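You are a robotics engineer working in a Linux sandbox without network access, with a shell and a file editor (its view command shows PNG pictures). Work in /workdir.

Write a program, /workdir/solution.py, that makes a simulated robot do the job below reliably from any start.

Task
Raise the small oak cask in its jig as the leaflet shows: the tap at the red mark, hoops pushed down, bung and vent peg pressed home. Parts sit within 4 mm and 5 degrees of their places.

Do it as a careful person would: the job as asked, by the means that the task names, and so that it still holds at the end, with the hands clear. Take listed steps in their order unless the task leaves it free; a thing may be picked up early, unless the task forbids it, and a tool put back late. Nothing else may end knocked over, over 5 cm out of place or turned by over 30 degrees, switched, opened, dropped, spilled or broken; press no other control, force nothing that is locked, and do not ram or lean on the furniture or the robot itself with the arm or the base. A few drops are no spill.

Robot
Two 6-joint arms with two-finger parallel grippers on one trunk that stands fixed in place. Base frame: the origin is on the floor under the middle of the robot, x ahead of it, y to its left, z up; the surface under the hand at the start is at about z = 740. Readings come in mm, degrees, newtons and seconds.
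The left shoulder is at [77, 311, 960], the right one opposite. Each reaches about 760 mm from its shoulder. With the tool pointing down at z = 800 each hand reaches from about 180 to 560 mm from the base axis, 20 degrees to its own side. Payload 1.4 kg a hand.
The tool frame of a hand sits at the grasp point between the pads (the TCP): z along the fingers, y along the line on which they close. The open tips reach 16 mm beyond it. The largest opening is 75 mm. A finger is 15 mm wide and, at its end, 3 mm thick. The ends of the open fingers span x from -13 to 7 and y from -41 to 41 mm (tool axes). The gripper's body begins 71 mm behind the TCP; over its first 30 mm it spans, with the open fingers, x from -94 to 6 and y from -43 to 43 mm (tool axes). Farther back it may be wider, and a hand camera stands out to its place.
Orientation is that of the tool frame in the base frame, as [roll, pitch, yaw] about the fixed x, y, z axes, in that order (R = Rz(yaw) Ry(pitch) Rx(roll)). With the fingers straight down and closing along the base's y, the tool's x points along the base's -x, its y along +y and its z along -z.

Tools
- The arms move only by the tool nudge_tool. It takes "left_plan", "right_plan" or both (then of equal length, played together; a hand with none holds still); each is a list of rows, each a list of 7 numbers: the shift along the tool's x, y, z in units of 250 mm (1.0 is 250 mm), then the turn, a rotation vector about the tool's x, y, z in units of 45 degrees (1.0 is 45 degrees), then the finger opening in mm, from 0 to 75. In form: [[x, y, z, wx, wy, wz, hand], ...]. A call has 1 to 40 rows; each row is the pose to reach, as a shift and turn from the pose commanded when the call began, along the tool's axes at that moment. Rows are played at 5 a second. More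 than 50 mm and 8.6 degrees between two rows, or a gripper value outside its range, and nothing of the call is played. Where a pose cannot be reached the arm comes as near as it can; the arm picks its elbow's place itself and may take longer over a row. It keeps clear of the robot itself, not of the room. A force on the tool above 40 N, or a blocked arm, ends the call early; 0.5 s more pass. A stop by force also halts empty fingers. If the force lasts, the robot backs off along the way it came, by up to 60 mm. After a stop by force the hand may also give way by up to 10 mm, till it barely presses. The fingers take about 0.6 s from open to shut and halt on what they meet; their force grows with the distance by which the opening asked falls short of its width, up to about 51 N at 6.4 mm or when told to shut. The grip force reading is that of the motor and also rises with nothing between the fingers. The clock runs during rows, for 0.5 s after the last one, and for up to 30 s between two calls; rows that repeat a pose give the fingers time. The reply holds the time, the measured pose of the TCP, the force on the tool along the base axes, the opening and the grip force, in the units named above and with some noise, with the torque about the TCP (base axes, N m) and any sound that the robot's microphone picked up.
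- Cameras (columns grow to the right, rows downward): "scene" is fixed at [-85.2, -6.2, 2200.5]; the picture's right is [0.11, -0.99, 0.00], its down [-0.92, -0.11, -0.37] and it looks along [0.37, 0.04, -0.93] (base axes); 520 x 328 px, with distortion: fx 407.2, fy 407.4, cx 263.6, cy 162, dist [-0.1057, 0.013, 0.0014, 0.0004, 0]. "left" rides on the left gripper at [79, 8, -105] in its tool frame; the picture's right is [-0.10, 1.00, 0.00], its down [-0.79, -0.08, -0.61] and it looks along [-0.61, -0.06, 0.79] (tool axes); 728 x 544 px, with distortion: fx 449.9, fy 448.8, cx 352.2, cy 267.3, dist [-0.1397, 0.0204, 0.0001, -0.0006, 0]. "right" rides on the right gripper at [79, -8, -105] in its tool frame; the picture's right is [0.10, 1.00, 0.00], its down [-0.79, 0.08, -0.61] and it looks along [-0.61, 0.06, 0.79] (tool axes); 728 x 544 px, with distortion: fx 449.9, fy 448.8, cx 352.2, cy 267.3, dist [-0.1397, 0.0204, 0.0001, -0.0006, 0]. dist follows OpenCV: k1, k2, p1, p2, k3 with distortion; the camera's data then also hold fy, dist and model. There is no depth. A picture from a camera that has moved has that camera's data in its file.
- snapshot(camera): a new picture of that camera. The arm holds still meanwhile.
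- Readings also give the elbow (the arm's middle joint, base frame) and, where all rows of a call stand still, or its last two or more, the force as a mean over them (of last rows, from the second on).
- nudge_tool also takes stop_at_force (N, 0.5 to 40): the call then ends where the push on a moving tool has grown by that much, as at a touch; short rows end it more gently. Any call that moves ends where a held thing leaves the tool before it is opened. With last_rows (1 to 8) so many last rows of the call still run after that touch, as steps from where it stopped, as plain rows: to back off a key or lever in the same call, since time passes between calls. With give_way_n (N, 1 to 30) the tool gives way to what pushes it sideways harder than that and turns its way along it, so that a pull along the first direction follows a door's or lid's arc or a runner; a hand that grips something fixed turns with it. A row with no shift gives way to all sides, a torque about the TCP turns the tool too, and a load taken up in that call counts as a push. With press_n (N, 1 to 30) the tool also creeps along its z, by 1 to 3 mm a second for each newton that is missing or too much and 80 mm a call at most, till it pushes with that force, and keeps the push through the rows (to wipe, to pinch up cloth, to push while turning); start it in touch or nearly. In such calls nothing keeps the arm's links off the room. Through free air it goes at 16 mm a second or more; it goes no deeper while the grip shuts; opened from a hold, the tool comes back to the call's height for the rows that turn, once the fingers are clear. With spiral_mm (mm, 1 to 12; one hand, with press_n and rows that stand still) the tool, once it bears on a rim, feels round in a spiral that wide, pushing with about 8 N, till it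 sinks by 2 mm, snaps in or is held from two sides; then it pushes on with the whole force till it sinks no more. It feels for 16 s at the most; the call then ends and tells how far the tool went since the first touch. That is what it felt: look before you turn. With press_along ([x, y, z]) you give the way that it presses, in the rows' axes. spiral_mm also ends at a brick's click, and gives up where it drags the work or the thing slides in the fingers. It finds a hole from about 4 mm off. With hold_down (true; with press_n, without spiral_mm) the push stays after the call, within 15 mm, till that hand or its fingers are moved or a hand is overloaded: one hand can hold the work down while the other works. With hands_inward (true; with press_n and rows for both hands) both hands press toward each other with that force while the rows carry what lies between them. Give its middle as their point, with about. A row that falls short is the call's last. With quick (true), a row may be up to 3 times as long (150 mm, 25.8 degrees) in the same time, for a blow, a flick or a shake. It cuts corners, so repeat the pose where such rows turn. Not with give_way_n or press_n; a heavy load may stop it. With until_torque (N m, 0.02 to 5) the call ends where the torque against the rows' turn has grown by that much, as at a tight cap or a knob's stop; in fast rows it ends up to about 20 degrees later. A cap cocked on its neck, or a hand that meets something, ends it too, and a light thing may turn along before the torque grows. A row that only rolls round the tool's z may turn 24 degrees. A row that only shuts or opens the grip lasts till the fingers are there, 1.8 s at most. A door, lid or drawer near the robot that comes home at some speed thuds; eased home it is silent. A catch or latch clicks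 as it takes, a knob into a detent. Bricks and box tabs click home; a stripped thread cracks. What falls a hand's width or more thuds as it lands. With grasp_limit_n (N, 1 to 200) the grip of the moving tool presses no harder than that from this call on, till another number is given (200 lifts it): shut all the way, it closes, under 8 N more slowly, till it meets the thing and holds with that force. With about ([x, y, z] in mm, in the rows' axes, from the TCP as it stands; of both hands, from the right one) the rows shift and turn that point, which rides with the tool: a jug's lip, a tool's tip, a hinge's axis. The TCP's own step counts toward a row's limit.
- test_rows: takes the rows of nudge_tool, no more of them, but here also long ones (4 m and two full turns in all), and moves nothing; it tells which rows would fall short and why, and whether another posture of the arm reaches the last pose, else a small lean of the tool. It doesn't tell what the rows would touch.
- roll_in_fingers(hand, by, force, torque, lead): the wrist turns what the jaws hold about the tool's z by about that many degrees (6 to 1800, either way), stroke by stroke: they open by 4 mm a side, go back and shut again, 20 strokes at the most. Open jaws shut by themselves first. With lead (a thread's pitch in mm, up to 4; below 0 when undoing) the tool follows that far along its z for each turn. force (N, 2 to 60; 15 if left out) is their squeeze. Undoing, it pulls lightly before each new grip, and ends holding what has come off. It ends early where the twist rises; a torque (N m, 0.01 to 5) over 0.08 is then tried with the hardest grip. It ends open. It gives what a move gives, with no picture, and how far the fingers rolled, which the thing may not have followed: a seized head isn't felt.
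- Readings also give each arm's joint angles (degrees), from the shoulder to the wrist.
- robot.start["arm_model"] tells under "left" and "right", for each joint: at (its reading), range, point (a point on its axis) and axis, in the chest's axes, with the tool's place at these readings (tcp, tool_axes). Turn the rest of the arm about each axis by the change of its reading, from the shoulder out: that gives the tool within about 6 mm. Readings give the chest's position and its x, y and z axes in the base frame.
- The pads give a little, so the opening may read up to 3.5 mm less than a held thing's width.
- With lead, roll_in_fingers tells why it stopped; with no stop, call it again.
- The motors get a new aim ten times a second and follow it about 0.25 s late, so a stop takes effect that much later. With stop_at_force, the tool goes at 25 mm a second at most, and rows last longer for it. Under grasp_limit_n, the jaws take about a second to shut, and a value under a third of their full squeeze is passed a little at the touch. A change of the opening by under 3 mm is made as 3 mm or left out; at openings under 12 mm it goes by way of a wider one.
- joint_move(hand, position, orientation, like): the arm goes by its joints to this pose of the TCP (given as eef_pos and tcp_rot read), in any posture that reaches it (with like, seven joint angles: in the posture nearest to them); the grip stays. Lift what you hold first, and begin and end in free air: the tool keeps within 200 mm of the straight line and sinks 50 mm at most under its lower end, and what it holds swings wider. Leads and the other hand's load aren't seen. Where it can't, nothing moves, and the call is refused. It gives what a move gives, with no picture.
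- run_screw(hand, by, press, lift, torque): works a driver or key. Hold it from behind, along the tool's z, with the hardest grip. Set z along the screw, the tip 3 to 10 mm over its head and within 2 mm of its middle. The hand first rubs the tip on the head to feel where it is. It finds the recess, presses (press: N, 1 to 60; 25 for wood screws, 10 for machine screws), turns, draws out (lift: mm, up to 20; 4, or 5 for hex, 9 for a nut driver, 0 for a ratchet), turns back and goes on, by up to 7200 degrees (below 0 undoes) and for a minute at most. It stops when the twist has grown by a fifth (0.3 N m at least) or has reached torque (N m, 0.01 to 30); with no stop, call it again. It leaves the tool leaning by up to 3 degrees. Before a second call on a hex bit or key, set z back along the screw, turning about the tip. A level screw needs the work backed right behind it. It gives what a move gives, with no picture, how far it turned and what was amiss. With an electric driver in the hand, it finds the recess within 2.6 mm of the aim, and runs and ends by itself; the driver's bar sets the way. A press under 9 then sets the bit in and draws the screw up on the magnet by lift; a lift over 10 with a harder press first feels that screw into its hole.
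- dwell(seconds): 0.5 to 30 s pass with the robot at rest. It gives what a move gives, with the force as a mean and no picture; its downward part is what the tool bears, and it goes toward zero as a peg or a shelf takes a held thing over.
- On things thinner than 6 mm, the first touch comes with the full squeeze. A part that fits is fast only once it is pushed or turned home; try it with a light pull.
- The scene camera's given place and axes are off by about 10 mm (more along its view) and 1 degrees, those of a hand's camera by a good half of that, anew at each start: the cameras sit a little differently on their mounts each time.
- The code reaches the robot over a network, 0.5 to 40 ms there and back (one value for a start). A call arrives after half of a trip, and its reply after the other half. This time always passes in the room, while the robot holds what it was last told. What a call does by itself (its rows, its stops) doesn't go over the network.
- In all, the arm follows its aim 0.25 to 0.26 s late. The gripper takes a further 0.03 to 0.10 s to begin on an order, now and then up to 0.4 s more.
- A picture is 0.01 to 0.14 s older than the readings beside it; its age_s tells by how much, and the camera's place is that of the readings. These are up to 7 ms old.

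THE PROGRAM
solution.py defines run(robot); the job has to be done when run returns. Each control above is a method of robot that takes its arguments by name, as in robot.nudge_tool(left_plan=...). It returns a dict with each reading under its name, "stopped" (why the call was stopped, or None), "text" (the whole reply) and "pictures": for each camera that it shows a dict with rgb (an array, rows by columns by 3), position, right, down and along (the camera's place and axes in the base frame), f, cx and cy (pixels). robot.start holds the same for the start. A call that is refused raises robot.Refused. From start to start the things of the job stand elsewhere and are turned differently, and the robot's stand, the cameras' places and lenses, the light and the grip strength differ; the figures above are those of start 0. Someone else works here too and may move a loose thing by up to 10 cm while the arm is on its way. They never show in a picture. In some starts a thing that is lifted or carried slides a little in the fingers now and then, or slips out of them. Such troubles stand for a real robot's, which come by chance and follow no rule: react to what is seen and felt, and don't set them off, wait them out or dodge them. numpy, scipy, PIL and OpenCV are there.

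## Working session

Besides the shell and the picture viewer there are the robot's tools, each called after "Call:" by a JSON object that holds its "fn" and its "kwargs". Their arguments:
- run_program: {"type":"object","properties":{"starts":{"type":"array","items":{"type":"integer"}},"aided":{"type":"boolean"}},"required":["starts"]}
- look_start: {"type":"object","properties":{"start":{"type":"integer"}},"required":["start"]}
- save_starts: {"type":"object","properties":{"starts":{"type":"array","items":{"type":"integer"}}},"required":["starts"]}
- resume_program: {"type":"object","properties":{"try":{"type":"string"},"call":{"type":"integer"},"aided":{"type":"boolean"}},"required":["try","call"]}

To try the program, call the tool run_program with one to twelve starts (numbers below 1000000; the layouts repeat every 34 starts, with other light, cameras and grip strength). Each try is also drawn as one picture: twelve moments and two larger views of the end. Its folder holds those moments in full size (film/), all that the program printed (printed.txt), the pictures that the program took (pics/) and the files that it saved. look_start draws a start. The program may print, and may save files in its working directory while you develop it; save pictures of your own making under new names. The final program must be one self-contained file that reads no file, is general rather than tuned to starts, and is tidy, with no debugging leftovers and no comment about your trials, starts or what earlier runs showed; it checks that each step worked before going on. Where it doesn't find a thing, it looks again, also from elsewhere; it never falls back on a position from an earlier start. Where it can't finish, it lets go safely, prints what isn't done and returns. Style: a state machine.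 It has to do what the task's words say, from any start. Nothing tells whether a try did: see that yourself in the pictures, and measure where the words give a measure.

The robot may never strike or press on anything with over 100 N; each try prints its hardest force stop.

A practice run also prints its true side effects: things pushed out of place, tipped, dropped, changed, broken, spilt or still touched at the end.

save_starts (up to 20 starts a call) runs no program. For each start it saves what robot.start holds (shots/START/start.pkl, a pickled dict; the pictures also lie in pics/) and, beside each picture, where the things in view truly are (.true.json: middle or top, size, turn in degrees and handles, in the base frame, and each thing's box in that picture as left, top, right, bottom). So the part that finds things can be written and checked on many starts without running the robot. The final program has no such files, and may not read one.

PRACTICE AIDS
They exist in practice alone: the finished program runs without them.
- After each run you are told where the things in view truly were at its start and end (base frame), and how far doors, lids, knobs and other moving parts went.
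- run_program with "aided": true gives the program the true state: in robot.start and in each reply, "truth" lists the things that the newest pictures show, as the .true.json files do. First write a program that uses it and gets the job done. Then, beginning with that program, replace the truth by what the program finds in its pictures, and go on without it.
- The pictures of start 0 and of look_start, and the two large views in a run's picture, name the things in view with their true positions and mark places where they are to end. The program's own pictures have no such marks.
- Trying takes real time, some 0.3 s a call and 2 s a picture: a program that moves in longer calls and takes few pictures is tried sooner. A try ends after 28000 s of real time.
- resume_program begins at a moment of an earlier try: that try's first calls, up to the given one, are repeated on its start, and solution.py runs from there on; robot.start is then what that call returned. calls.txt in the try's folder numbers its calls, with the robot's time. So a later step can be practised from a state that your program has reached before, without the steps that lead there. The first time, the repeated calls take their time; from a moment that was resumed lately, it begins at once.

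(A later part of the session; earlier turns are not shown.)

```bash
cd /workdir/dev; cat src/50_arm.py src/60_cell.py
```

```text
# ---------------------------------------------------------------- motion

class NoWay(Trouble):
    """No free path was found."""


@lru_cache(60)
def hand_spheres(width):
    """Rows of x, y, z and radius that cover the gripper and its camera in the tool frame."""
    rows = []
    for z, count in ((15, 3), (10, 4), (4, 5), (-3, 5), (-10, 6), (-19, 6), (-31, 5), (-45, 5), (-58, 6)):
        thick, back = [np.interp(-z, -line[:, 2], line[:, k]) for line, k in ((FINGER_FRONT, 1), (FINGER_BACK, 0))]
        radius = max(thick, 2.6) / 2
        rows += [(x, side * (width / 2 + radius), z, radius)
                 for x in np.linspace(7 - radius, back + radius, count) for side in (1, -1)]
    rows += [(x, y, -75, 16) for x in np.linspace(-83, -5, 5) for y in (-32, -11, 11, 32)]
    rows += [(-76, 0, -95, 26), (-44, 0, -108, 38), (-44, 0, -140, 38), (-85, 0, -166, 42), (82, 0, -109, 27)]
    return np.array(rows + [(x, 0, -113, 15) for x in (0, 18, 36, 54)], float)


def fence(x0, x1, y0, y1, z0, z1):
    return Body("fence", Shape().box(x0, x1, y0, y1, z0, z1, "unknown", False), np.eye(4))


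class Arm:
    """One arm: its state, its paths through the room, and their execution against the joints' friction."""

    LEVER = np.array([8.0, 8.0, 6.0, 4.5, 3.5, 2.0])
    STIFFNESS = np.array([80.0, 80.0, 80.0, 10.0, 10.0, 10.0])
    FOLDED = np.array([-25.0, 112.0, 55.0, 0.0, 0.0])
    FRICTION = np.array([0.32, 1.05, 0.55, 0.56, 0.55, 0.43])

    def __init__(self, cell, hand):
        self.cell, self.hand = cell, hand
        self.kinematics = Kinematics(cell.robot.start, hand)
        self.calibration = Calibration(self.kinematics, hand)
        self.local = np.eye(4)
        self.held, self.grip = None, None
        self.read(cell.robot.start)
        self.command, self.opening = self.q.copy(), 75.0
        self.sag = np.array([0.0, -0.15, -0.15, 0.0, 0.0, 0.0])
        self.in_step, self.free, self.push = True, True, np.zeros(3)

    # state

    def read(self, reply):
        R = Rotation.from_euler("xyz", reply[self.hand + "_tcp_rot"], degrees=True).as_matrix()
        self.q = self.kinematics.solve(pose(R, reply[self.hand + "_eef_pos"]))[0]
        self.width = reply[self.hand + "_width"]
        self.force = np.array(reply[self.hand + "_wrist_force"], float)
        self.carry()

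    def carry(self):
        if self.held:
            self.held.pose = self.tool() @ self.grip

    def tool(self, q=None):
        return self.local @ self.calibration.tool(self.q if q is None else q)

    def solve(self, T):
        return self.calibration.solve(inv(self.local) @ T)

    @contextmanager
    def unbiased(self):
        """Sets aside the correction that holds only near the present posture."""
        kept, self.local = self.local, np.eye(4)
        try:
            yield
        finally:
            self.local = kept

    def take(self, body):
        self.held, self.grip = body, None if body is None else inv(self.tool()) @ body.pose

    def bodies(self):
        """The hand and the limbs as things that can hide others from a camera."""
        joints = self.kinematics.forward(self.q)[1]
        limbs, corners = Shape(), 38 * np.array([(1, 1, 0), (1, -1, 0), (-1, 0, 1), (-1, 0, -1)])
        for a, b in zip(joints[1:4], joints[2:5]):
            limbs.block(np.r_[a + corners, b + corners], "unknown", False)
        return [Body("hand", hand_shape(round(self.width, 1)), self.tool()), Body("arm", limbs, np.eye(4))]

    # clearance

    def spheres(self, q, width=None):
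        """Centres and radii of spheres that cover the hand and the arm from the elbow on."""
        rows = hand_spheres(round(max(self.width, self.opening) if width is None else width, 1))
        joints = self.kinematics.forward(q)[1]
        share = np.linspace(0, 1, 7)[:, None]
        fore = joints[..., 2:3, :] + share * (joints[..., 3:4, :] - joints[..., 2:3, :])
        upper = joints[..., 1:2, :] + share[4:6] * (joints[..., 2:3, :] - joints[..., 1:2, :])
        points = np.concatenate([apply(self.tool(q), rows[:, :3]), joints[..., 4:5, :], fore, upper], -2)
        return points, np.r_[rows[:, 3], 42, np.full(9, 46.0)]

    def laden(self, q, width=None):
        """The same spheres, and more for the held thing."""
        points, radii = self.spheres(q, width)
        if not self.held:
            return points, radii
        skin = self.held.shape.skin()
        return np.concatenate([points, apply(self.tool(q) @ self.grip, skin)], -2), np.r_[radii, np.ones(len(skin))]

    def gaps(self, q, width=None, skip=(), loaded=True):
        """Least distance of the arm and its load from everything else, for each posture."""
        spheres, other = (self.laden if loaded else self.spheres)(q, width), self.cell.other(self)
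        gap = self.cell.gaps(*spheres, (self.held, *skip))
        return gap if other in skip else np.minimum(gap, apart(spheres, other.spheres(other.q)) - 25)

    # paths

    def steps(self, a, b, size=12.0):
        count = int((np.abs(b - a) * self.LEVER).sum() / 1.5 / size) + 1
        return a + (b - a) * np.arange(1, count + 1)[:, None] / count

    def climb(self, q, spare, rng):
        """Postures that lead step by step from q up into open space and back toward the shoulder."""
        home, chain, gap = np.r_[q[0], self.FOLDED], [], self.gaps(q[None])[0]
        for _ in range(24):
            trials = q + unit(rng.normal(size=(48, 6)) * [1, 1, 1, 1, 0.6, 0.4]) * np.clip(1.5 * gap, 10, 45) / self.LEVER
            gaps, (points, radii) = self.gaps(trials), self.laden(trials)
            low = (points[..., 2] - radii).min(-1)
            merit = np.minimum(gaps, 30) + 0.6 * np.minimum(low, 950) - 0.3 * norm((trials - home) * self.LEVER)
            best = np.argmax(merit + 10 * np.minimum(spare(trials, gaps), 1))
            q, gap = trials[best], gaps[best]
            chain.append(q)
            if low[best] > 950 and gap > 30:
                break
        return chain + [home]

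    def route(self, goal, margin):
        """Corner postures of a free way to the goal, from a lazily checked road map; None if none is found."""
        ends = np.array([self.q, goal])
        end_gaps, end_points = self.gaps(ends), self.tool(ends)[:, :3, 3]
        least_room = min(3, self.kinematics.room(ends).min() - 0.1)

        def spare(q, gaps):
            away = norm(self.tool(q)[:, None, :3, 3] - end_points)
            need = np.minimum(margin, (end_gaps + 0.12 * away - 2).min(1))
            return np.minimum(gaps - need, 5 * (self.kinematics.room(q) - least_room))

        def free(a, b):
            q = self.steps(a, b)
            return all((spare(part, self.gaps(part)) >= 0).all() for part in (q[::5], q))

        if free(*ends):
            return [goal]
        rng, nodes, checked = np.random.default_rng(0), ends, {}
        for _ in range(3):
            nodes = np.concatenate([nodes, *(self.climb(end, spare, rng) for end in ends)])
            cost = norm((nodes[:, None] - nodes) * self.LEVER) ** 1.1 + 25
            for (i, j), good in checked.items():
                cost[i, j] = cost[j, i] = cost[i, j] * good
            for _ in range(120):
                before, chain = dijkstra(cost, indices=1, return_predecessors=True)[1], [0]
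                while chain[-1] != 1 and before[0] >= 0:
                    chain.append(before[chain[-1]])
                for i, j in zip(chain, chain[1:]):
                    if (i, j) not in checked:
                        checked[i, j] = free(nodes[i], nodes[j])
                    if not checked[i, j]:
                        cost[i, j] = cost[j, i] = 0
                        break
                else:
                    if before[0] < 0:
                        break
                    return list(nodes[chain[1:]])
        return None

    def travel(self, goal, opening=None):
        """Goes to a posture round all that is known, slower where it passes close."""
        fine, last = [], self.q
        if opening is not None:
            self.opening = opening
        corners = next(filter(None, (self.route(goal, margin) for margin in (32, 18, 7))), None)
        if corners is None:
            raise NoWay(f"no free way for the {self.hand} arm")
        for corner in corners:
            part = self.steps(last, corner, 4.0)
            stride = np.clip(ndimage.minimum_filter1d(self.gaps(part), 9) / 4.5, 2, 9)
            mark = np.floor(np.cumsum(1 / stride))
            fine += list(part[:-1][np.diff(mark) > 0]) + [corner]
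            last = corner
        self.play(np.array(fine))

    def straight(self, stations, step=8.0):
        """Postures along the straight ways of the tool through one pose or several."""
        poses = [self.tool()]
        for T in np.reshape(stations, (-1, 4, 4)):
            way = untwist(inv(poses[-1]) @ T)
            poses += list(between(poses[-1], T, int(max(norm(way[:3]), 3 * norm(way[3:])) / step) + 1))
        q = self.solve(np.array(poses[1:]))[0]
        if self.kinematics.room(q).min() < min(0.5, self.kinematics.room(self.q) - 0.5) or q[:, 2].min() < min(6, self.q[2] - 1):
            raise Trouble(f"the {self.hand} arm cannot follow a straight way")
        return q

    def slide(self, T, step=8.0):
        self.play(self.straight(T, step))

    # execution

    def send(self, commands, opening=None):
        """Plays commanded postures as rows."""
        if opening is not None:
            self.opening = float(np.clip(opening, 0, 75))
        limits = self.kinematics.limits + [0.3, -0.3]
        queue, last = [], self.command
        for q in np.clip(commands, limits[:, 0], limits[:, 1]):
            for count in itertools.count(1):
                part = np.linspace(last, q, count + 1)
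                tools = self.kinematics.tool(part)
                ways = untwist(inv(tools[:-1]) @ tools[1:])
                if norm(ways[:, :3]).max() < 44 and norm(ways[:, 3:]).max() < 7.5 and np.abs(q - last).max() < 20 * count:
                    break
            queue += list(part[1:])
            last = q
        for first in range(0, len(queue), 40):
            part = np.array(queue[first:first + 40])
            ways = untwist(inv(self.kinematics.tool(self.command)) @ self.kinematics.tool(part)) / np.repeat([250, 45], 3)
            self.command = part[-1]
            self.nudge(np.c_[ways, np.full(len(part), self.opening)].tolist())

    def nudge(self, rows, **options):
        stopped = self.cell.note(self.cell.robot.nudge_tool(**{self.hand + "_plan": rows}, **options))["stopped"]
        if stopped:
            self.command, self.in_step = self.q.copy(), False
        if self.held and (self.width < 0.8 or "left the tool" in (stopped or "")):
            body, self.held = self.held, None
            raise Trouble(f"the {body.name} has slipped out of the fingers")
        if stopped and not (options and "left the tool" in stopped):
            raise Trouble(f"the {self.hand} arm was {stopped}")

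    def deflection(self, force, point, q):
        """How far the joints' commands must lead for a point (tool frame) to push with a force (N)."""
        tool, joints, axes = self.kinematics.forward(q)
        return np.degrees(np.cross(axes, apply(tool, [point]) - joints) @ force / 1000 / self.STIFFNESS)

    def lead(self, q):
        """How far the commands must lie beyond postures for the arm to rest there with its load."""
        if not self.held:
            return self.sag
        return self.sag + self.deflection(WEIGHTS[self.held.shape] * UP, apply(self.grip, self.held.shape.middle), q)

    def play(self, postures):
        """Moves through postures, leading each joint by as much as its friction holds it back."""
        change = np.diff(np.r_[[self.q], postures], axis=0)
        aims = postures + self.lead(postures)
        commands = aims + 0.85 * self.FRICTION * np.clip(change / 0.1, -1, 1)
        self.free, self.push = True, np.zeros(3)
        self.send([*commands, commands[-1], aims[-1]])

    def ease(self, stations, step=4.0, force=None, point=(0, 0, 0), fade=8, tremor=1.8):
        """Goes straight through poses with a tremor that frees the joints of their friction and then dies away.

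        With a force (N), a point given in the tool frame pushes on what it meets. Coming through free air, the
        push begins at the end of the way; otherwise the push that is there passes over into the new one.
        """
        postures, wanted = self.straight(stations, step), np.zeros(3) if force is None else force
        rows = 2 + int(norm(wanted - self.push) / 2)
        if self.free:
            share, present = np.r_[np.zeros(len(postures)), np.arange(1, rows + 1)[:rows * (force is not None)] / rows], 0
        else:
            share, present = np.linspace(0, 1, max(rows, len(postures)) + 1)[1:], self.command - self.lead(self.q) - self.q
        share = np.r_[share, np.ones(fade + 1)][:, None]
        postures = postures[np.minimum(np.arange(len(share)), len(postures) - 1)]
        aims = postures + self.lead(postures) + share * self.deflection(wanted, point, postures[-1]) + (1 - share) * present
        sizes = np.r_[np.full(len(aims) - fade - 1, tremor), np.linspace(tremor, 0.6, fade), 0]
        self.free, self.push = force is None, wanted
        self.send(aims + (sizes * (-1) ** np.arange(len(sizes)))[:, None] * self.FRICTION * [1, 1, -1, 1, 1, 1])

    def thrust(self, T, force, point):
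        """Builds up a hard push at a pose and takes it back in the same call, which would else end as blocked."""
        q, ramp = self.solve(T)[0], np.linspace(0.05, 1, int(norm(force) / 3) + 2)
        self.free, self.push = False, ramp[0] * force
        self.send(q + self.lead(q) + np.r_[ramp[1:], 1, 1, ramp[::-1], ramp[0]][:, None] * self.deflection(force, point, q))

    def settle(self, T, within=1.0, point=(0, 0, 0), tries=3):
        """Eases to T through free air until a point given in the tool frame is where T has it."""
        for attempt in range(tries):
            self.ease(T, tremor=2.4 if attempt else 2.0)
            if self.in_step:
                self.sag = self.sag + np.clip(self.command - self.q - self.lead(self.q), -0.6, 0.6) / 3
            else:
                self.command, self.in_step = self.q + self.lead(self.q), True
            error = apply(self.tool(), point) - apply(T, point)
            if norm(error * [1, 1, 0.7]) < within:
                break
        return error

    def set_opening(self, opening):
        self.send([self.command] * 2, opening)

    def shut(self, width, opening=0.0, squeeze=200):
        """Closes the fingers in small steps on a thing of about that width."""
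        steps = np.arange(max(width - 3, 12.2, opening + 3), self.opening - 3, 4.5)[::-1]
        self.opening = opening
        self.nudge([[0.0] * 6 + [float(each)] for each in (*steps, opening, opening)], grasp_limit_n=squeeze)


def apart(first, second):
    """Least distance between sets of spheres (many postures of the first) and one other set."""
    (a, ra), (b, rb) = first, second
    keep_a, keep_b = [(r > 12.5) | (np.arange(len(r)) % 6 == 0) for r in (ra, rb)]
    d = cdist(a[..., keep_a, :].reshape(-1, 3), b[keep_b]) - rb[keep_b]
    return (d.min(1).reshape(a.shape[:-2] + (-1,)) - ra[keep_a]).min(-1)


class Cell:
    """The two arms, their cameras, and what is known of the things on the table."""

    def __init__(self, robot):
        self.robot = robot
        self.bodies = {}
        self.jig_free, self.snapped = True, False
        self.leaflet = Body("leaflet", Shape().box(0, 200, -170, 430, -20, 330, "unknown", False), on_table(738, 0) @ turn(1, 14))
        self.fences = [self.leaflet, fence(-300, 135, -600, 600, 0, 905), fence(-300, 70, -135, 135, 0, 1700),
                       fence(0, 1200, -1200, -575, 0, 930)]
        self.arms = {hand: Arm(self, hand) for hand in HANDS}

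    def other(self, arm):
        return self.arms[HANDS[arm.hand == "left"]]

    def nearest(self, spot):
        """The arm whose base is nearer to a spot."""
        return min(self.arms.values(), key=lambda arm: norm(arm.kinematics.base[:2] - spot[:2]))

    def add(self, name, shape, at):
        self.bodies[name] = Body(name, shape, at)
        return self.bodies[name]

    def staves(self):
        return [body for body in self.bodies.values() if body.shape in (STAVE, TAP_STAVE)]

    def group(self, stand):
        """A stand and all that sits in it."""
        return [body for body in self.bodies.values() if stand is not None and stand in (body, body.stand)]

    @contextmanager
    def without(self, *bodies):
        """Leaves bodies out of the known things for a while."""
        kept = self.bodies
        self.bodies = {name: body for name, body in kept.items() if body not in bodies}
        try:
            yield
        finally:
            self.bodies = kept

    @contextmanager
    def wary(self):
        """Keeps the arms above anything that may stand on the table unknown."""
        self.fences.append(fence(150, 900, -700, 800, 700, 912))
        try:
            yield
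        finally:
            self.fences.pop()

    def note(self, reply):
        self.snapped = self.snapped or "snap" in reply["text"].partition("heard")[2]
        for arm in self.arms.values():
            arm.read(reply)
        return reply

    def gaps(self, points, radii, skip=(), floor=TABLE):
        """Least distance of each set of spheres from the table and the things on it."""
        flat, sizes = points.reshape(-1, 3), np.broadcast_to(radii, points.shape[:-1]).ravel()
        gap = np.minimum(flat[:, 2] - sizes - floor, 80)
        for body in [*self.bodies.values(), *self.fences]:
            if body not in skip:
                box = apply(body.pose, body.shape.corners)
                near = np.flatnonzero(((flat > box.min(0) - 90) & (flat < box.max(0) + 90)).all(1))
                if len(near):
                    gap[near] = np.minimum(gap[near], body.shape.distance(apply(inv(body.pose), flat[near]), sizes[near]))
        return gap.reshape(points.shape[:-1]).min(-1)

    # looking

    def view_of(self, arm, picture):
        view = View(picture, arm.tool() @ arm.calibration.mount(), arm.hand)
        view.q, view.fingers = arm.q.copy(), hand_shape(round(arm.width, 1))
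        view.blockers = self.other(arm).bodies()
        view.cover(apply(arm.tool(), view.fingers.corners[:64].reshape(8, 8, 3)))
        return view

    def look(self, arm):
        self.note(self.robot.dwell(seconds=0.5))
        return self.view_of(arm, self.robot.snapshot(camera=arm.hand)["pictures"][arm.hand])

    def own_hand(self, view):
        return Body("hand", view.fingers, view.pose @ inv(self.arms[view.hand].calibration.mount()))

    def scene(self, view):
        return [*self.bodies.values(), *view.blockers, self.own_hand(view), self.leaflet]

    def renew(self, views):
        """Gives earlier views the camera poses of the present calibration."""
        for view in views:
            calibration = self.arms[view.hand].calibration
            view.pose = calibration.tool(view.q) @ calibration.mount()

    def viewpoints(self, arm, target, distance, elevation, count=6000, row=140):
        """Free postures from which the arm's camera has the target near the given row of its picture."""
        rng = np.random.default_rng(len(self.bodies))
        azimuth = heading(target - arm.kinematics.base) + rng.uniform(-110, 110, count)
        cameras = (shift(*target) @ turn(2, azimuth) @ turn(1, 90 + rng.uniform(*elevation, count))
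                   @ shift(0, 0, -rng.uniform(*distance, count)) @ turn(2, rng.uniform(-180, 180, count))
                   @ turn(0, -np.degrees(np.arctan((267 - row) / 450))))
        q, room = arm.solve(cameras @ inv(arm.calibration.mount()))
        q = q[room > 7][:300]
        return q[arm.gaps(q, skip=[self.other(arm)]) > 22] if len(q) else q

    def visible(self, arm, q, points, skip):
        """For each posture and point, whether the arm's camera would see the point."""
        mount = arm.calibration.mount()
        cameras = arm.tool(q) @ mount
        seen = apply(inv(cameras), points)
        x, y = seen[..., 0] / seen[..., 2], seen[..., 1] / seen[..., 2]
        shown = (seen[..., 2] > 60) & (np.abs(x) < 0.78) & (y > -0.58) & (y < 0.33)
        shown &= np.isinf(hand_shape(round(arm.opening)).cast(mount[:3, 3], unit(seen).reshape(-1, 3) @ mount[:3, :3].T)[0]).reshape(x.shape)
        tall = [body for body in self.bodies.values() if body not in skip and body.shape.half[2] > 20] + self.other(arm).bodies()
        for k, point in enumerate(points):
            shown[:, k] &= cast(tall, point, unit(cameras[:, :3, 3] - point))[0] > norm(seen[:, k])
        return shown

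    def park(self, arm):
        """Takes the arm out of the other's way, to its own side."""
        side = 1 if arm.hand == "left" else -1
        arm.local = np.eye(4)
        arm.travel(np.r_[18.0 * side, arm.FOLDED], opening=None if arm.held else 75)

    # calibration

    def sight_fingers(self, view):
        calibration = self.arms[view.hand].calibration
        hand, kept = self.own_hand(view), view.pose
        view.pose = hand.pose @ calibration.nominal
        loose = Loose(view, 1.3 * calibration.SIGMA[6:12])
        result = fit([view], [hand], lambda view: [hand, *self.bodies.values()], [loose], [loose])[hand]
        if result.share > 0.6:
            calibration.mounts.append((inv(hand.pose) @ view.pose, weight_of(loose.covariance, [0.2] * 3 + [0.1] * 3)))
        view.pose = kept

    def sight_jig(self, view):
        """Finds the jig in a view without trusting the camera's pose; returns where it appears to stand."""
        calibration = self.arms[view.hand].calibration
        known = self.bodies.get("jig")
        middle, reach = (known.pose[:2, 3], (70, 70)) if known else ((560, 50), (330, 420))
        yaws = heading(known.pose[:, 0]) + np.arange(-9, 10, 3) if known else np.arange(-180, 180, 6)
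        for at, _ in candidates([view], JIG, yaws, middle, reach, 1, step=2.5 if known else 4.0):
            jig = Body("jig", JIG, at)
            sight = apply(inv(at), view.pose[:3, 3])
            line = turn(2, heading(sight)) @ turn(1, np.degrees(np.arccos(unit(sight)[2])))
            loose = Loose(jig, [5, 5, 18, 3, 3, 3], shift(0, 0, 14) @ line)
            others = [body for body in self.bodies.values() if body is not known]
            fit([view], [jig], lambda view: [jig, self.own_hand(view), *view.blockers, *others], [loose], [loose])
            kept, loose = view.pose, Loose(view, [12, 12, 12, 3, 3, 3])
            result = fit([view], [jig], lambda view: [jig, self.own_hand(view), *view.blockers, *others], [loose])[jig]
            seen, view.pose = inv(jig.pose) @ view.pose, kept
            if result.share > 0.7 and result.faint > 0.45 and result.count > 40:
                calibration.sightings.append((view.q, seen, weight_of(loose.covariance, [0.5] * 3 + [0.08] * 3)))
                return at
        return None

    def calibrate(self, arm, distance, count):
        """Looks at the jig from postures that differ as much as they can from those used so far."""
        jig, views = self.bodies["jig"], []
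        options = self.viewpoints(arm, jig.pose[:3, 3] + 20 * UP, distance, (40, 88))
        options = options[arm.gaps(options) > 22]
        options = options[self.visible(arm, options, apply(jig.pose, JIG.skin()[:24]), [jig]).mean(1) > 0.75]
        chosen, spread = [], np.array([0.5, 1, 1, 1.3, 1.3, 0.6])
        used = [q for q, _, _ in arm.calibration.sightings] or [arm.q]
        while len(chosen) < min(count, len(options)):
            chosen.append(options[cdist(options * spread, np.array(used + chosen) * spread).min(1).argmax()])
        while chosen:
            try:
                arm.travel(chosen.pop(int(np.argmin(norm((chosen - arm.q) * arm.LEVER)))))
            except NoWay:
                continue
            views.append(self.look(arm))
            if len(arm.calibration.mounts) < 5:
                self.sight_fingers(views[-1])
            self.sight_jig(views[-1])
            jig.pose = arm.calibration.update(jig.pose, np.array([30, 30, 5]) * self.jig_free)
        return views
```

```bash
cd /workdir/dev; cat src/65_find.py src/67_survey.py src/70_grasp.py
```

```text
# ---------------------------------------------------------------- finding things

WHOLE_TABLE = (540.0, 40.0), (330.0, 600.0)


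def refine(cell, views, body, sigma, riders=(), pivot=np.eye(4)):
    """Fits a body, with all that rides on it, to the three views that show it best. Returns how well it fits."""
    group = [body, *riders]
    points = apply(body.pose, body.shape.skin())

    def scene(view):
        return [other for other in cell.scene(view) if other not in group] + group

    def merit(view, shown):
        return -shown / norm(view.pose[:3, 3] - body.pose[:3, 3])

    views = sorted(views, key=lambda view: merit(view, view.shows(points)[1].mean()))[:6]
    if len(views) > 3:
        views = sorted(views, key=lambda view: merit(view, expect(view, body, scene(view)).firm.sum()))[:3]
    loose = Loose(body, sigma, pivot, riders)
    cameras = [Loose(view, [1.5, 1.5, 1.5, 0.3, 0.3, 0.3]) for view in views] if len(views) > 1 else []
    results = fit(views, group, scene, [loose, *cameras], [loose])
    for camera in cameras:
        camera.set(np.zeros(6))
    result = results[body]
    result.riders = [results[rider].share for rider in riders]
    return result


def seen(result, least=0.62):
    return result.share > least and result.count > 10


def vacant(cell, body, skip=()):
    """Whether a body is clear of all that is known."""
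    points = apply(body.pose, 0.8 * body.shape.skin() * [1, 1, 0.5] + body.shape.middle * [0.2, 0.2, 0.5])
    return all(other.shape.distance(apply(inv(other.pose), points), np.zeros(len(points))).min() > -4
               and norm(other.pose[:3, 3] - body.pose[:3, 3]) > 15
               for other in cell.bodies.values() if other is not body and other not in skip)


def find_rack(cell, views, name, region=WHOLE_TABLE):
    """Adds a rack that is not known yet, and the staves that stand in it."""
    for at, _ in candidates(views, RACK, np.arange(-180, 0, 4), *region, 12, step=4.0):
        if not vacant(cell, Body(name, RACK, at)):
            continue
        trials = []
        for flip in (0, 180):
            rack = Body(name, RACK, at @ shift(*RACK.middle[:2], 0) @ turn(2, flip) @ shift(*-RACK.middle[:2], 0))
            staves = [Body(f"{name} stave {k}", STAVE, rack.pose @ socket, rack) for k, socket in enumerate(SOCKETS)]
            result = refine(cell, views, rack, [6, 6, 0.3, 0.08, 0.08, 2.5], staves)
            trials.append((result.share + np.mean(result.riders), result, rack, staves))
        _, result, rack, staves = max(trials, key=lambda trial: trial[0])
        if seen(result) and np.median(result.riders) > 0.4 and vacant(cell, rack):
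            cell.bodies.update({body.name: body for body in (rack, *staves)})
            return True
    return False


def find_tap(cell, views):
    """Marks the stave that shows brass on its round face."""
    def brass(stave):
        spots = apply(stave.pose, np.stack(grid([74, 82], [-3, 3], [40, 46]), -1))
        facing = [view for view in views if apply(inv(stave.pose), view.pose[:3, 3])[0] > 90]
        shown = [(view, *view.shows(spots)) for view in facing]
        return np.mean([view.chance([KIND["brass"]], pixels[None]).mean() for view, pixels, ok in shown if ok.all()] or [0])

    stave = max(cell.staves(), key=brass, default=None)
    if stave is None or brass(stave) < 0.25:
        return False
    stave.shape = TAP_STAVE
    return True


def find_flat(cell, views, name, shape, region=WHOLE_TABLE):
    """Adds a hoop or a lid that lies on the table, or moves it to where it lies now."""
    with cell.without(cell.bodies.get(name)):
        for at, _ in candidates(views, shape, [0], *region, 6):
            trial = Body(name, shape, at)
            if vacant(cell, trial) and identify(cell, views, trial):
                break
        else:
            return False
    cell.bodies.setdefault(name, trial).pose = trial.pose
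    return True


def identify(cell, views, body):
    """Fits a flat part near its supposed pose. The two lids differ only in their inner edges."""
    result = refine(cell, views, body, [6, 6, 0.5, 0.3, 0.3, 12 * (body.shape is BOTTOM)])
    if body.shape is BOTTOM and seen(result):
        turned = [Body(body.name, BOTTOM, body.pose @ turn(2, 36 * k)) for k in range(5)]
        fits = [(refine(cell, views, each, [0.7, 0.7, 0.3, 0.2, 0.2, 1]), each.pose) for each in turned]
        result, body.pose = max(fits, key=lambda pair: pair[0].faint)
    return seen(result) and (result.faint > 0.62 or body.shape not in (BOTTOM, HEAD))


def find_tray(cell, views, region=WHOLE_TABLE):
    """Adds the tray with the bung and the vent peg in it."""
    for spot, _ in candidates(views, BUNG, [0], *region, 3, shift(0, 0, TRAY_SEATS["bung"][2, 3])):
        for at, _ in candidates(views, TRAY, np.arange(-180, 0, 10), spot[:2, 3], (45, 45), 2):
            yaw = heading(at[:, 0]) + 180 * (apply(inv(at), spot[:3, 3])[0] > 0)
            tray = Body("tray", TRAY, spot @ turn(2, yaw) @ inv(TRAY_SEATS["bung"]))
            riders = [Body(name, shape, tray.pose @ TRAY_SEATS[name], tray) for name, shape in (("bung", BUNG), ("peg", PEG))]
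            result = refine(cell, views, tray, [4, 4, 0.5, 0.3, 0.3, 10], riders)
            if seen(result) and result.riders[0] > 0.5:
                cell.bodies.update({body.name: body for body in (tray, *riders)})
                return True
    return False


def find_leaflet(cell, views):
    """Puts the leaflet's fence at the near edge of the wide white patch beyond the jig."""
    x, y = np.arange(cell.bodies["jig"].pose[0, 3] + 110, 1000, 4), np.arange(-450, 650, 10)
    white = ndimage.binary_opening(mosaic(views, x, y, 0, [KIND["unknown"]])[0][0] > 0.4, np.ones((3, 8)))
    wide = np.flatnonzero(white.sum(1) > 18)
    if len(wide):
        span = y[white[wide[0]:wide[0] + 5].any(0)]
        cell.leaflet.shape = Shape().box(0, 200, span[0] - 15, span[-1] + 15, -20, 330, "unknown", False)
        cell.leaflet.pose = on_table(x[wide[0]] - 6, 0) @ turn(1, 12)


FLAT_PARTS = {"first iron hoop": IRON, "second iron hoop": IRON, "copper hoop": COPPER, "bottom": BOTTOM, "head": HEAD}
SWEEPS = [{"left": [(430, 400), (660, 420), (660, 120), (500, 90)], "right": [(440, -380), (660, -250), (400, -130), (600, -30)]},
          {"left": [(350, 250), (550, 520), (750, 450), (700, 250), (720, 30)],
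           "right": [(330, 0), (350, -300), (520, -470), (720, -330), (700, -100)]}]


def look_down(cell, arm, spot, distance=(300, 420)):
    """A picture of a spot on the table from as steeply above as the arm can get; None if it cannot."""
    target = np.r_[spot[:2], TABLE + 10]
    arm.local = np.eye(4)
    options = cell.viewpoints(arm, target, distance, (35, 88))
    options = options[arm.gaps(options) > 20] if len(options) else options
    if not len(options):
        return None
    steep = unit((arm.tool(options) @ arm.calibration.mount())[:, :3, 3] - target)[:, 2]
    clear = cell.visible(arm, options, target + ring(35, 0, 6), []).mean(1)
    try:
        arm.travel(options[np.argmax(steep + clear - np.abs(options[:, 4:]).sum(1) / 300)], 75)
    except NoWay:
        return None
    return cell.look(arm)


def find_all(cell, views):
    """Adds what is not known yet, and returns the names of what is still missing."""
    cell.renew(views)
    missing = [name for name in ("first rack", "second rack") if name not in cell.bodies and not find_rack(cell, views, name)]
    if not any(stave.shape is TAP_STAVE for stave in cell.staves()) and not find_tap(cell, views):
        missing.append("tap stave")
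    missing += [name for name, shape in FLAT_PARTS.items() if name not in cell.bodies and not find_flat(cell, views, name, shape)]
    if "tray" not in cell.bodies and not find_tray(cell, views):
        missing.append("tray")
    return missing


def survey(cell):
    """Sweeps the table with both hand cameras, calibrates the arms on the jig and finds all parts."""
    views = [cell.view_of(arm, cell.robot.start["pictures"][arm.hand]) for arm in cell.arms.values()]
    for view in views:
        cell.sight_fingers(view)
        cell.arms[view.hand].calibration.update(np.eye(4), np.zeros(3))
    for arm in sorted(cell.arms.values(), key=lambda arm: -arm.tool()[2, 3]):
        cell.park(arm)
    missing = ["jig"]
    for sweep in SWEEPS:
        for arm in cell.arms.values():
            views += filter(None, (look_down(cell, arm, spot) for spot in sweep[arm.hand]))
            if "jig" not in cell.bodies:
                at = next((at for at in map(cell.sight_jig, views[:-5:-1]) if at is not None), None)
                if at is not None:
                    cell.add("jig", JIG, at)
            if "jig" in cell.bodies and len(arm.calibration.sightings) < 4:
                views += cell.calibrate(arm, (280, 380), 6 if cell.jig_free else 4)
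                cell.jig_free = False
            cell.park(arm)
        missing = find_all(cell, views) if "jig" in cell.bodies else missing
        if not missing:
            find_leaflet(cell, views)
            first, second = cell.bodies["first iron hoop"], cell.bodies["second iron hoop"]
            if norm(first.centre() - cell.bodies["jig"].centre()) > norm(second.centre() - cell.bodies["jig"].centre()):
                first.pose, second.pose = second.pose, first.pose
            return
    raise Trouble("not found: " + ", ".join(missing))


# ---------------------------------------------------------------- choosing grasps

class Pinch:
    """The ways to pinch a part: at spots on its top whose y is the closing line, leaning about that line.

    With a skew the fingers come down turned by so many degrees, and their squeeze turns the part square to them.
    """

    def __init__(self, spots, width, depth, clearance, lift, skews=(0,), cost=0.0, squeeze=200):
        self.width, self.depth, self.lift, self.skews, self.squeeze = width, depth, lift, skews, squeeze
        skew, flip, lean = grid(skews, [0, 180], np.arange(-20, 71, 5))
        ahead = 3.5 * np.clip(lean / 30, -1, 1)
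        tools = (shift(0, 0, (5.1 - np.abs(ahead)) * np.abs(np.sin(np.radians(lean))) - depth)
                 @ turn(2, flip) @ DOWN @ turn(1, -lean) @ shift(-1.2 - ahead, 0, -15.8))
        spots = spots.reshape(-1, 1, 4, 4)
        self.poses, self.holds = [(spots @ each).reshape(-1, 4, 4) for each in (turn(2, skew) @ tools, tools)]
        self.ups = np.repeat(spots[:, 0, :3, 2], len(tools), axis=0)
        self.costs = np.resize((lean / 35) ** 2 + (skew / 35) ** 2, len(self.poses)) + cost
        self.opening = width + 2 * clearance


AROUND = turn(2, np.arange(0, 360, 10))
PINCHES = {
    IRON: Pinch(AROUND @ shift(0, 63.7, 20), 2, 11, 11, 30),
    COPPER: Pinch(AROUND @ shift(0, 68.5, 16), 2, 10, 11, 30),
    BOTTOM: Pinch(shift([-26, -13, 0, 13, 26], 0, 22), 16, 13, 10, 30),
    HEAD: Pinch(AROUND[:18] @ shift(0, 0, 21), 37.5, 12, 10, 30),
    BUNG: Pinch(AROUND[:18] @ shift(0, 0, 28), 29, 10, 9, 30, squeeze=30),
    PEG: Pinch(AROUND[:18] @ shift(0, 0, 36.5), 12, 13, 9, 30),
}
TURNING = Pinch(shift([-15, 0, 15], 0, 22), 16, 12.5, 29.5, 30, np.arange(-60, 61, 10))
BY_FACES = Pinch(shift(57.6, 0, 150) @ turn(2, 90), 8.0, 17.5, 11, 36)
BY_SIDES = Pinch(shift(59.3, 0, 150), 38, 16, 8, 34, cost=1.0)
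BY_TIP = Pinch(shift(59.3, 0, 150), 38, 10, 8, 34, cost=5.0)
STAVE_PINCHES = BY_FACES, BY_SIDES, BY_TIP
ALONG = shift(0, 0, [50, 65, 80, 95])
BY_EDGES = Pinch(ALONG[:, None] @ shift([70, 52.8], 0, 0) @ turn(2, [0, 180]) @ turn(1, 90), 42, 12.5, 9, 45)
BY_BELLY = Pinch(shift(61.4, [21, -21], 78) @ turn(2, [90, -90]) @ turn(1, 90), 16, 22, 11, 45)
LYING_PINCHES = {
    STAVE: (BY_EDGES, BY_BELLY),
    TAP_STAVE: (BY_EDGES, BY_BELLY),
    BUNG: (Pinch(AROUND @ shift(14.6, 0, 21) @ turn(1, 90), 29, 21, 10, 35, squeeze=30),),
    PEG: (Pinch(AROUND @ shift(6, 0, 28) @ turn(1, 90), 12, 9.5, 10, 35),),
}
RELEASE = 9.0


def lying(body):
    return body.shape in LYING_PINCHES and tilt(body.pose) > 45


def raised(T, lift):
    """A pose moved up by a height, or along a vector."""
    return shift(*(lift if np.ndim(lift) else lift * UP)) @ T


def strain(arm, tools, lift):
    """Postures for tool poses and for the same poses lifted, and a cost that grows toward the joints' limits."""
    q, room = arm.calibration.solve(np.stack([tools, raised(tools, lift)]))
    room = np.minimum(room, (q[..., 2] - 12) / 3).min(0)
    return q, np.where(room > 3.5, 7 / np.maximum(room, 1), np.inf)


def nearness(gap, least):
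    return np.where(gap > least, 2 / np.maximum(gap, 0.5), np.inf)


def rate(arm, tools, width, lift, skip=(), least=1.5):
    """What each tool pose costs an arm that comes from above; endless where it cannot be taken."""
    q, cost = strain(arm, tools, lift)
    able = np.isfinite(cost)
    if able.any():
        with arm.unbiased():
            gap = arm.gaps(q[:, able], width, (*skip, arm.cell.other(arm)), loaded=False).min(0)
        cost[able] += nearness(gap, least)
    return cost


def cheapest(arm, body, pinch, holds, costs, targets):
    """The least total cost over holds and targets, with the index of each.

    The copper hoop is best held across from the tap, where the inner finger has room.
    """
    tools = targets[:, None] @ holds
    costs = costs + np.zeros(tools.shape[:2])
    if body.shape is COPPER:
        costs += np.maximum(40 - apply(inv(arm.cell.bodies["jig"].pose), tools[..., :3, 3])[..., 0], 0) / 8
    bound = strain(arm, tools, pinch.lift)[1] + costs
    order = np.argsort(bound, axis=None)[:np.isfinite(bound).sum()]
    for first in range(0, len(order), 200):
        target, hold = np.unravel_index(order[first:first + 200], bound.shape)
        total = costs[target, hold] + rate(arm, tools[target, hold], pinch.width + RELEASE, pinch.lift, [body], 0.3)
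        if np.isfinite(total).any():
            return total.min(), hold[total.argmin()], target[total.argmin()]
    return np.inf, None, None


def grasp_costs(arm, body, pinch):
    """What each way of pinching a body from above costs; the fingers may touch a lid itself."""
    costs, up = pinch.costs.copy(), pinch.ups @ body.pose[2, :3]
    above = up >= max(up.max() - 0.005, 0.7)
    costs[above] += rate(arm, body.pose @ pinch.poses[above], pinch.opening, pinch.lift, [body] * (body.shape in (BOTTOM, HEAD)))
    return np.where(above, costs, np.inf)


def plan_move(cell, body, targets):
    """The cheapest arm, grasp and target for moving a body; None if there is none."""
    moves, pinch = [], LYING_PINCHES[body.shape][0] if lying(body) else PINCHES[body.shape]
    for arm in cell.arms.values():
        costs = grasp_costs(arm, body, pinch)
        able = np.flatnonzero(np.isfinite(costs))
        cost, hold, _ = cheapest(arm, body, pinch, pinch.holds[able], costs[able], targets)
        if np.isfinite(cost):
            moves.append(SimpleNamespace(arm=arm, body=body, pinch=pinch, grasp=pinch.poses[able[hold]],
                                         hold=pinch.holds[able[hold]], cost=cost))
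    return min(moves, key=lambda move: move.cost, default=None)


def plan_turn(cell, body, targets):
    """The cheapest skewed squeeze after which the bottom can be moved to a target; None if there is none."""
    moves = []
    for arm in cell.arms.values():
        costs = grasp_costs(arm, body, TURNING).reshape(3, len(TURNING.skews), -1)
        for j, skew in enumerate(TURNING.skews):
            i, k = np.unravel_index(costs[:, j].argmin(), costs[:, j].shape)
            if skew and np.isfinite(costs[i, j, k]):
                index = np.ravel_multi_index((i, j, k), costs.shape)
                grasp, hold = TURNING.poses[index], TURNING.holds[index]
                with cell.without(body):
                    later = plan_move(cell, Body(body.name, BOTTOM, body.pose @ grasp @ inv(hold)), targets)
                if later:
                    moves.append(SimpleNamespace(arm=arm, body=body, pinch=TURNING, grasp=grasp, hold=hold,
                                                 cost=costs[i, j, k] + 2 * later.cost))
    return min(moves, key=lambda move: move.cost, default=None)
```

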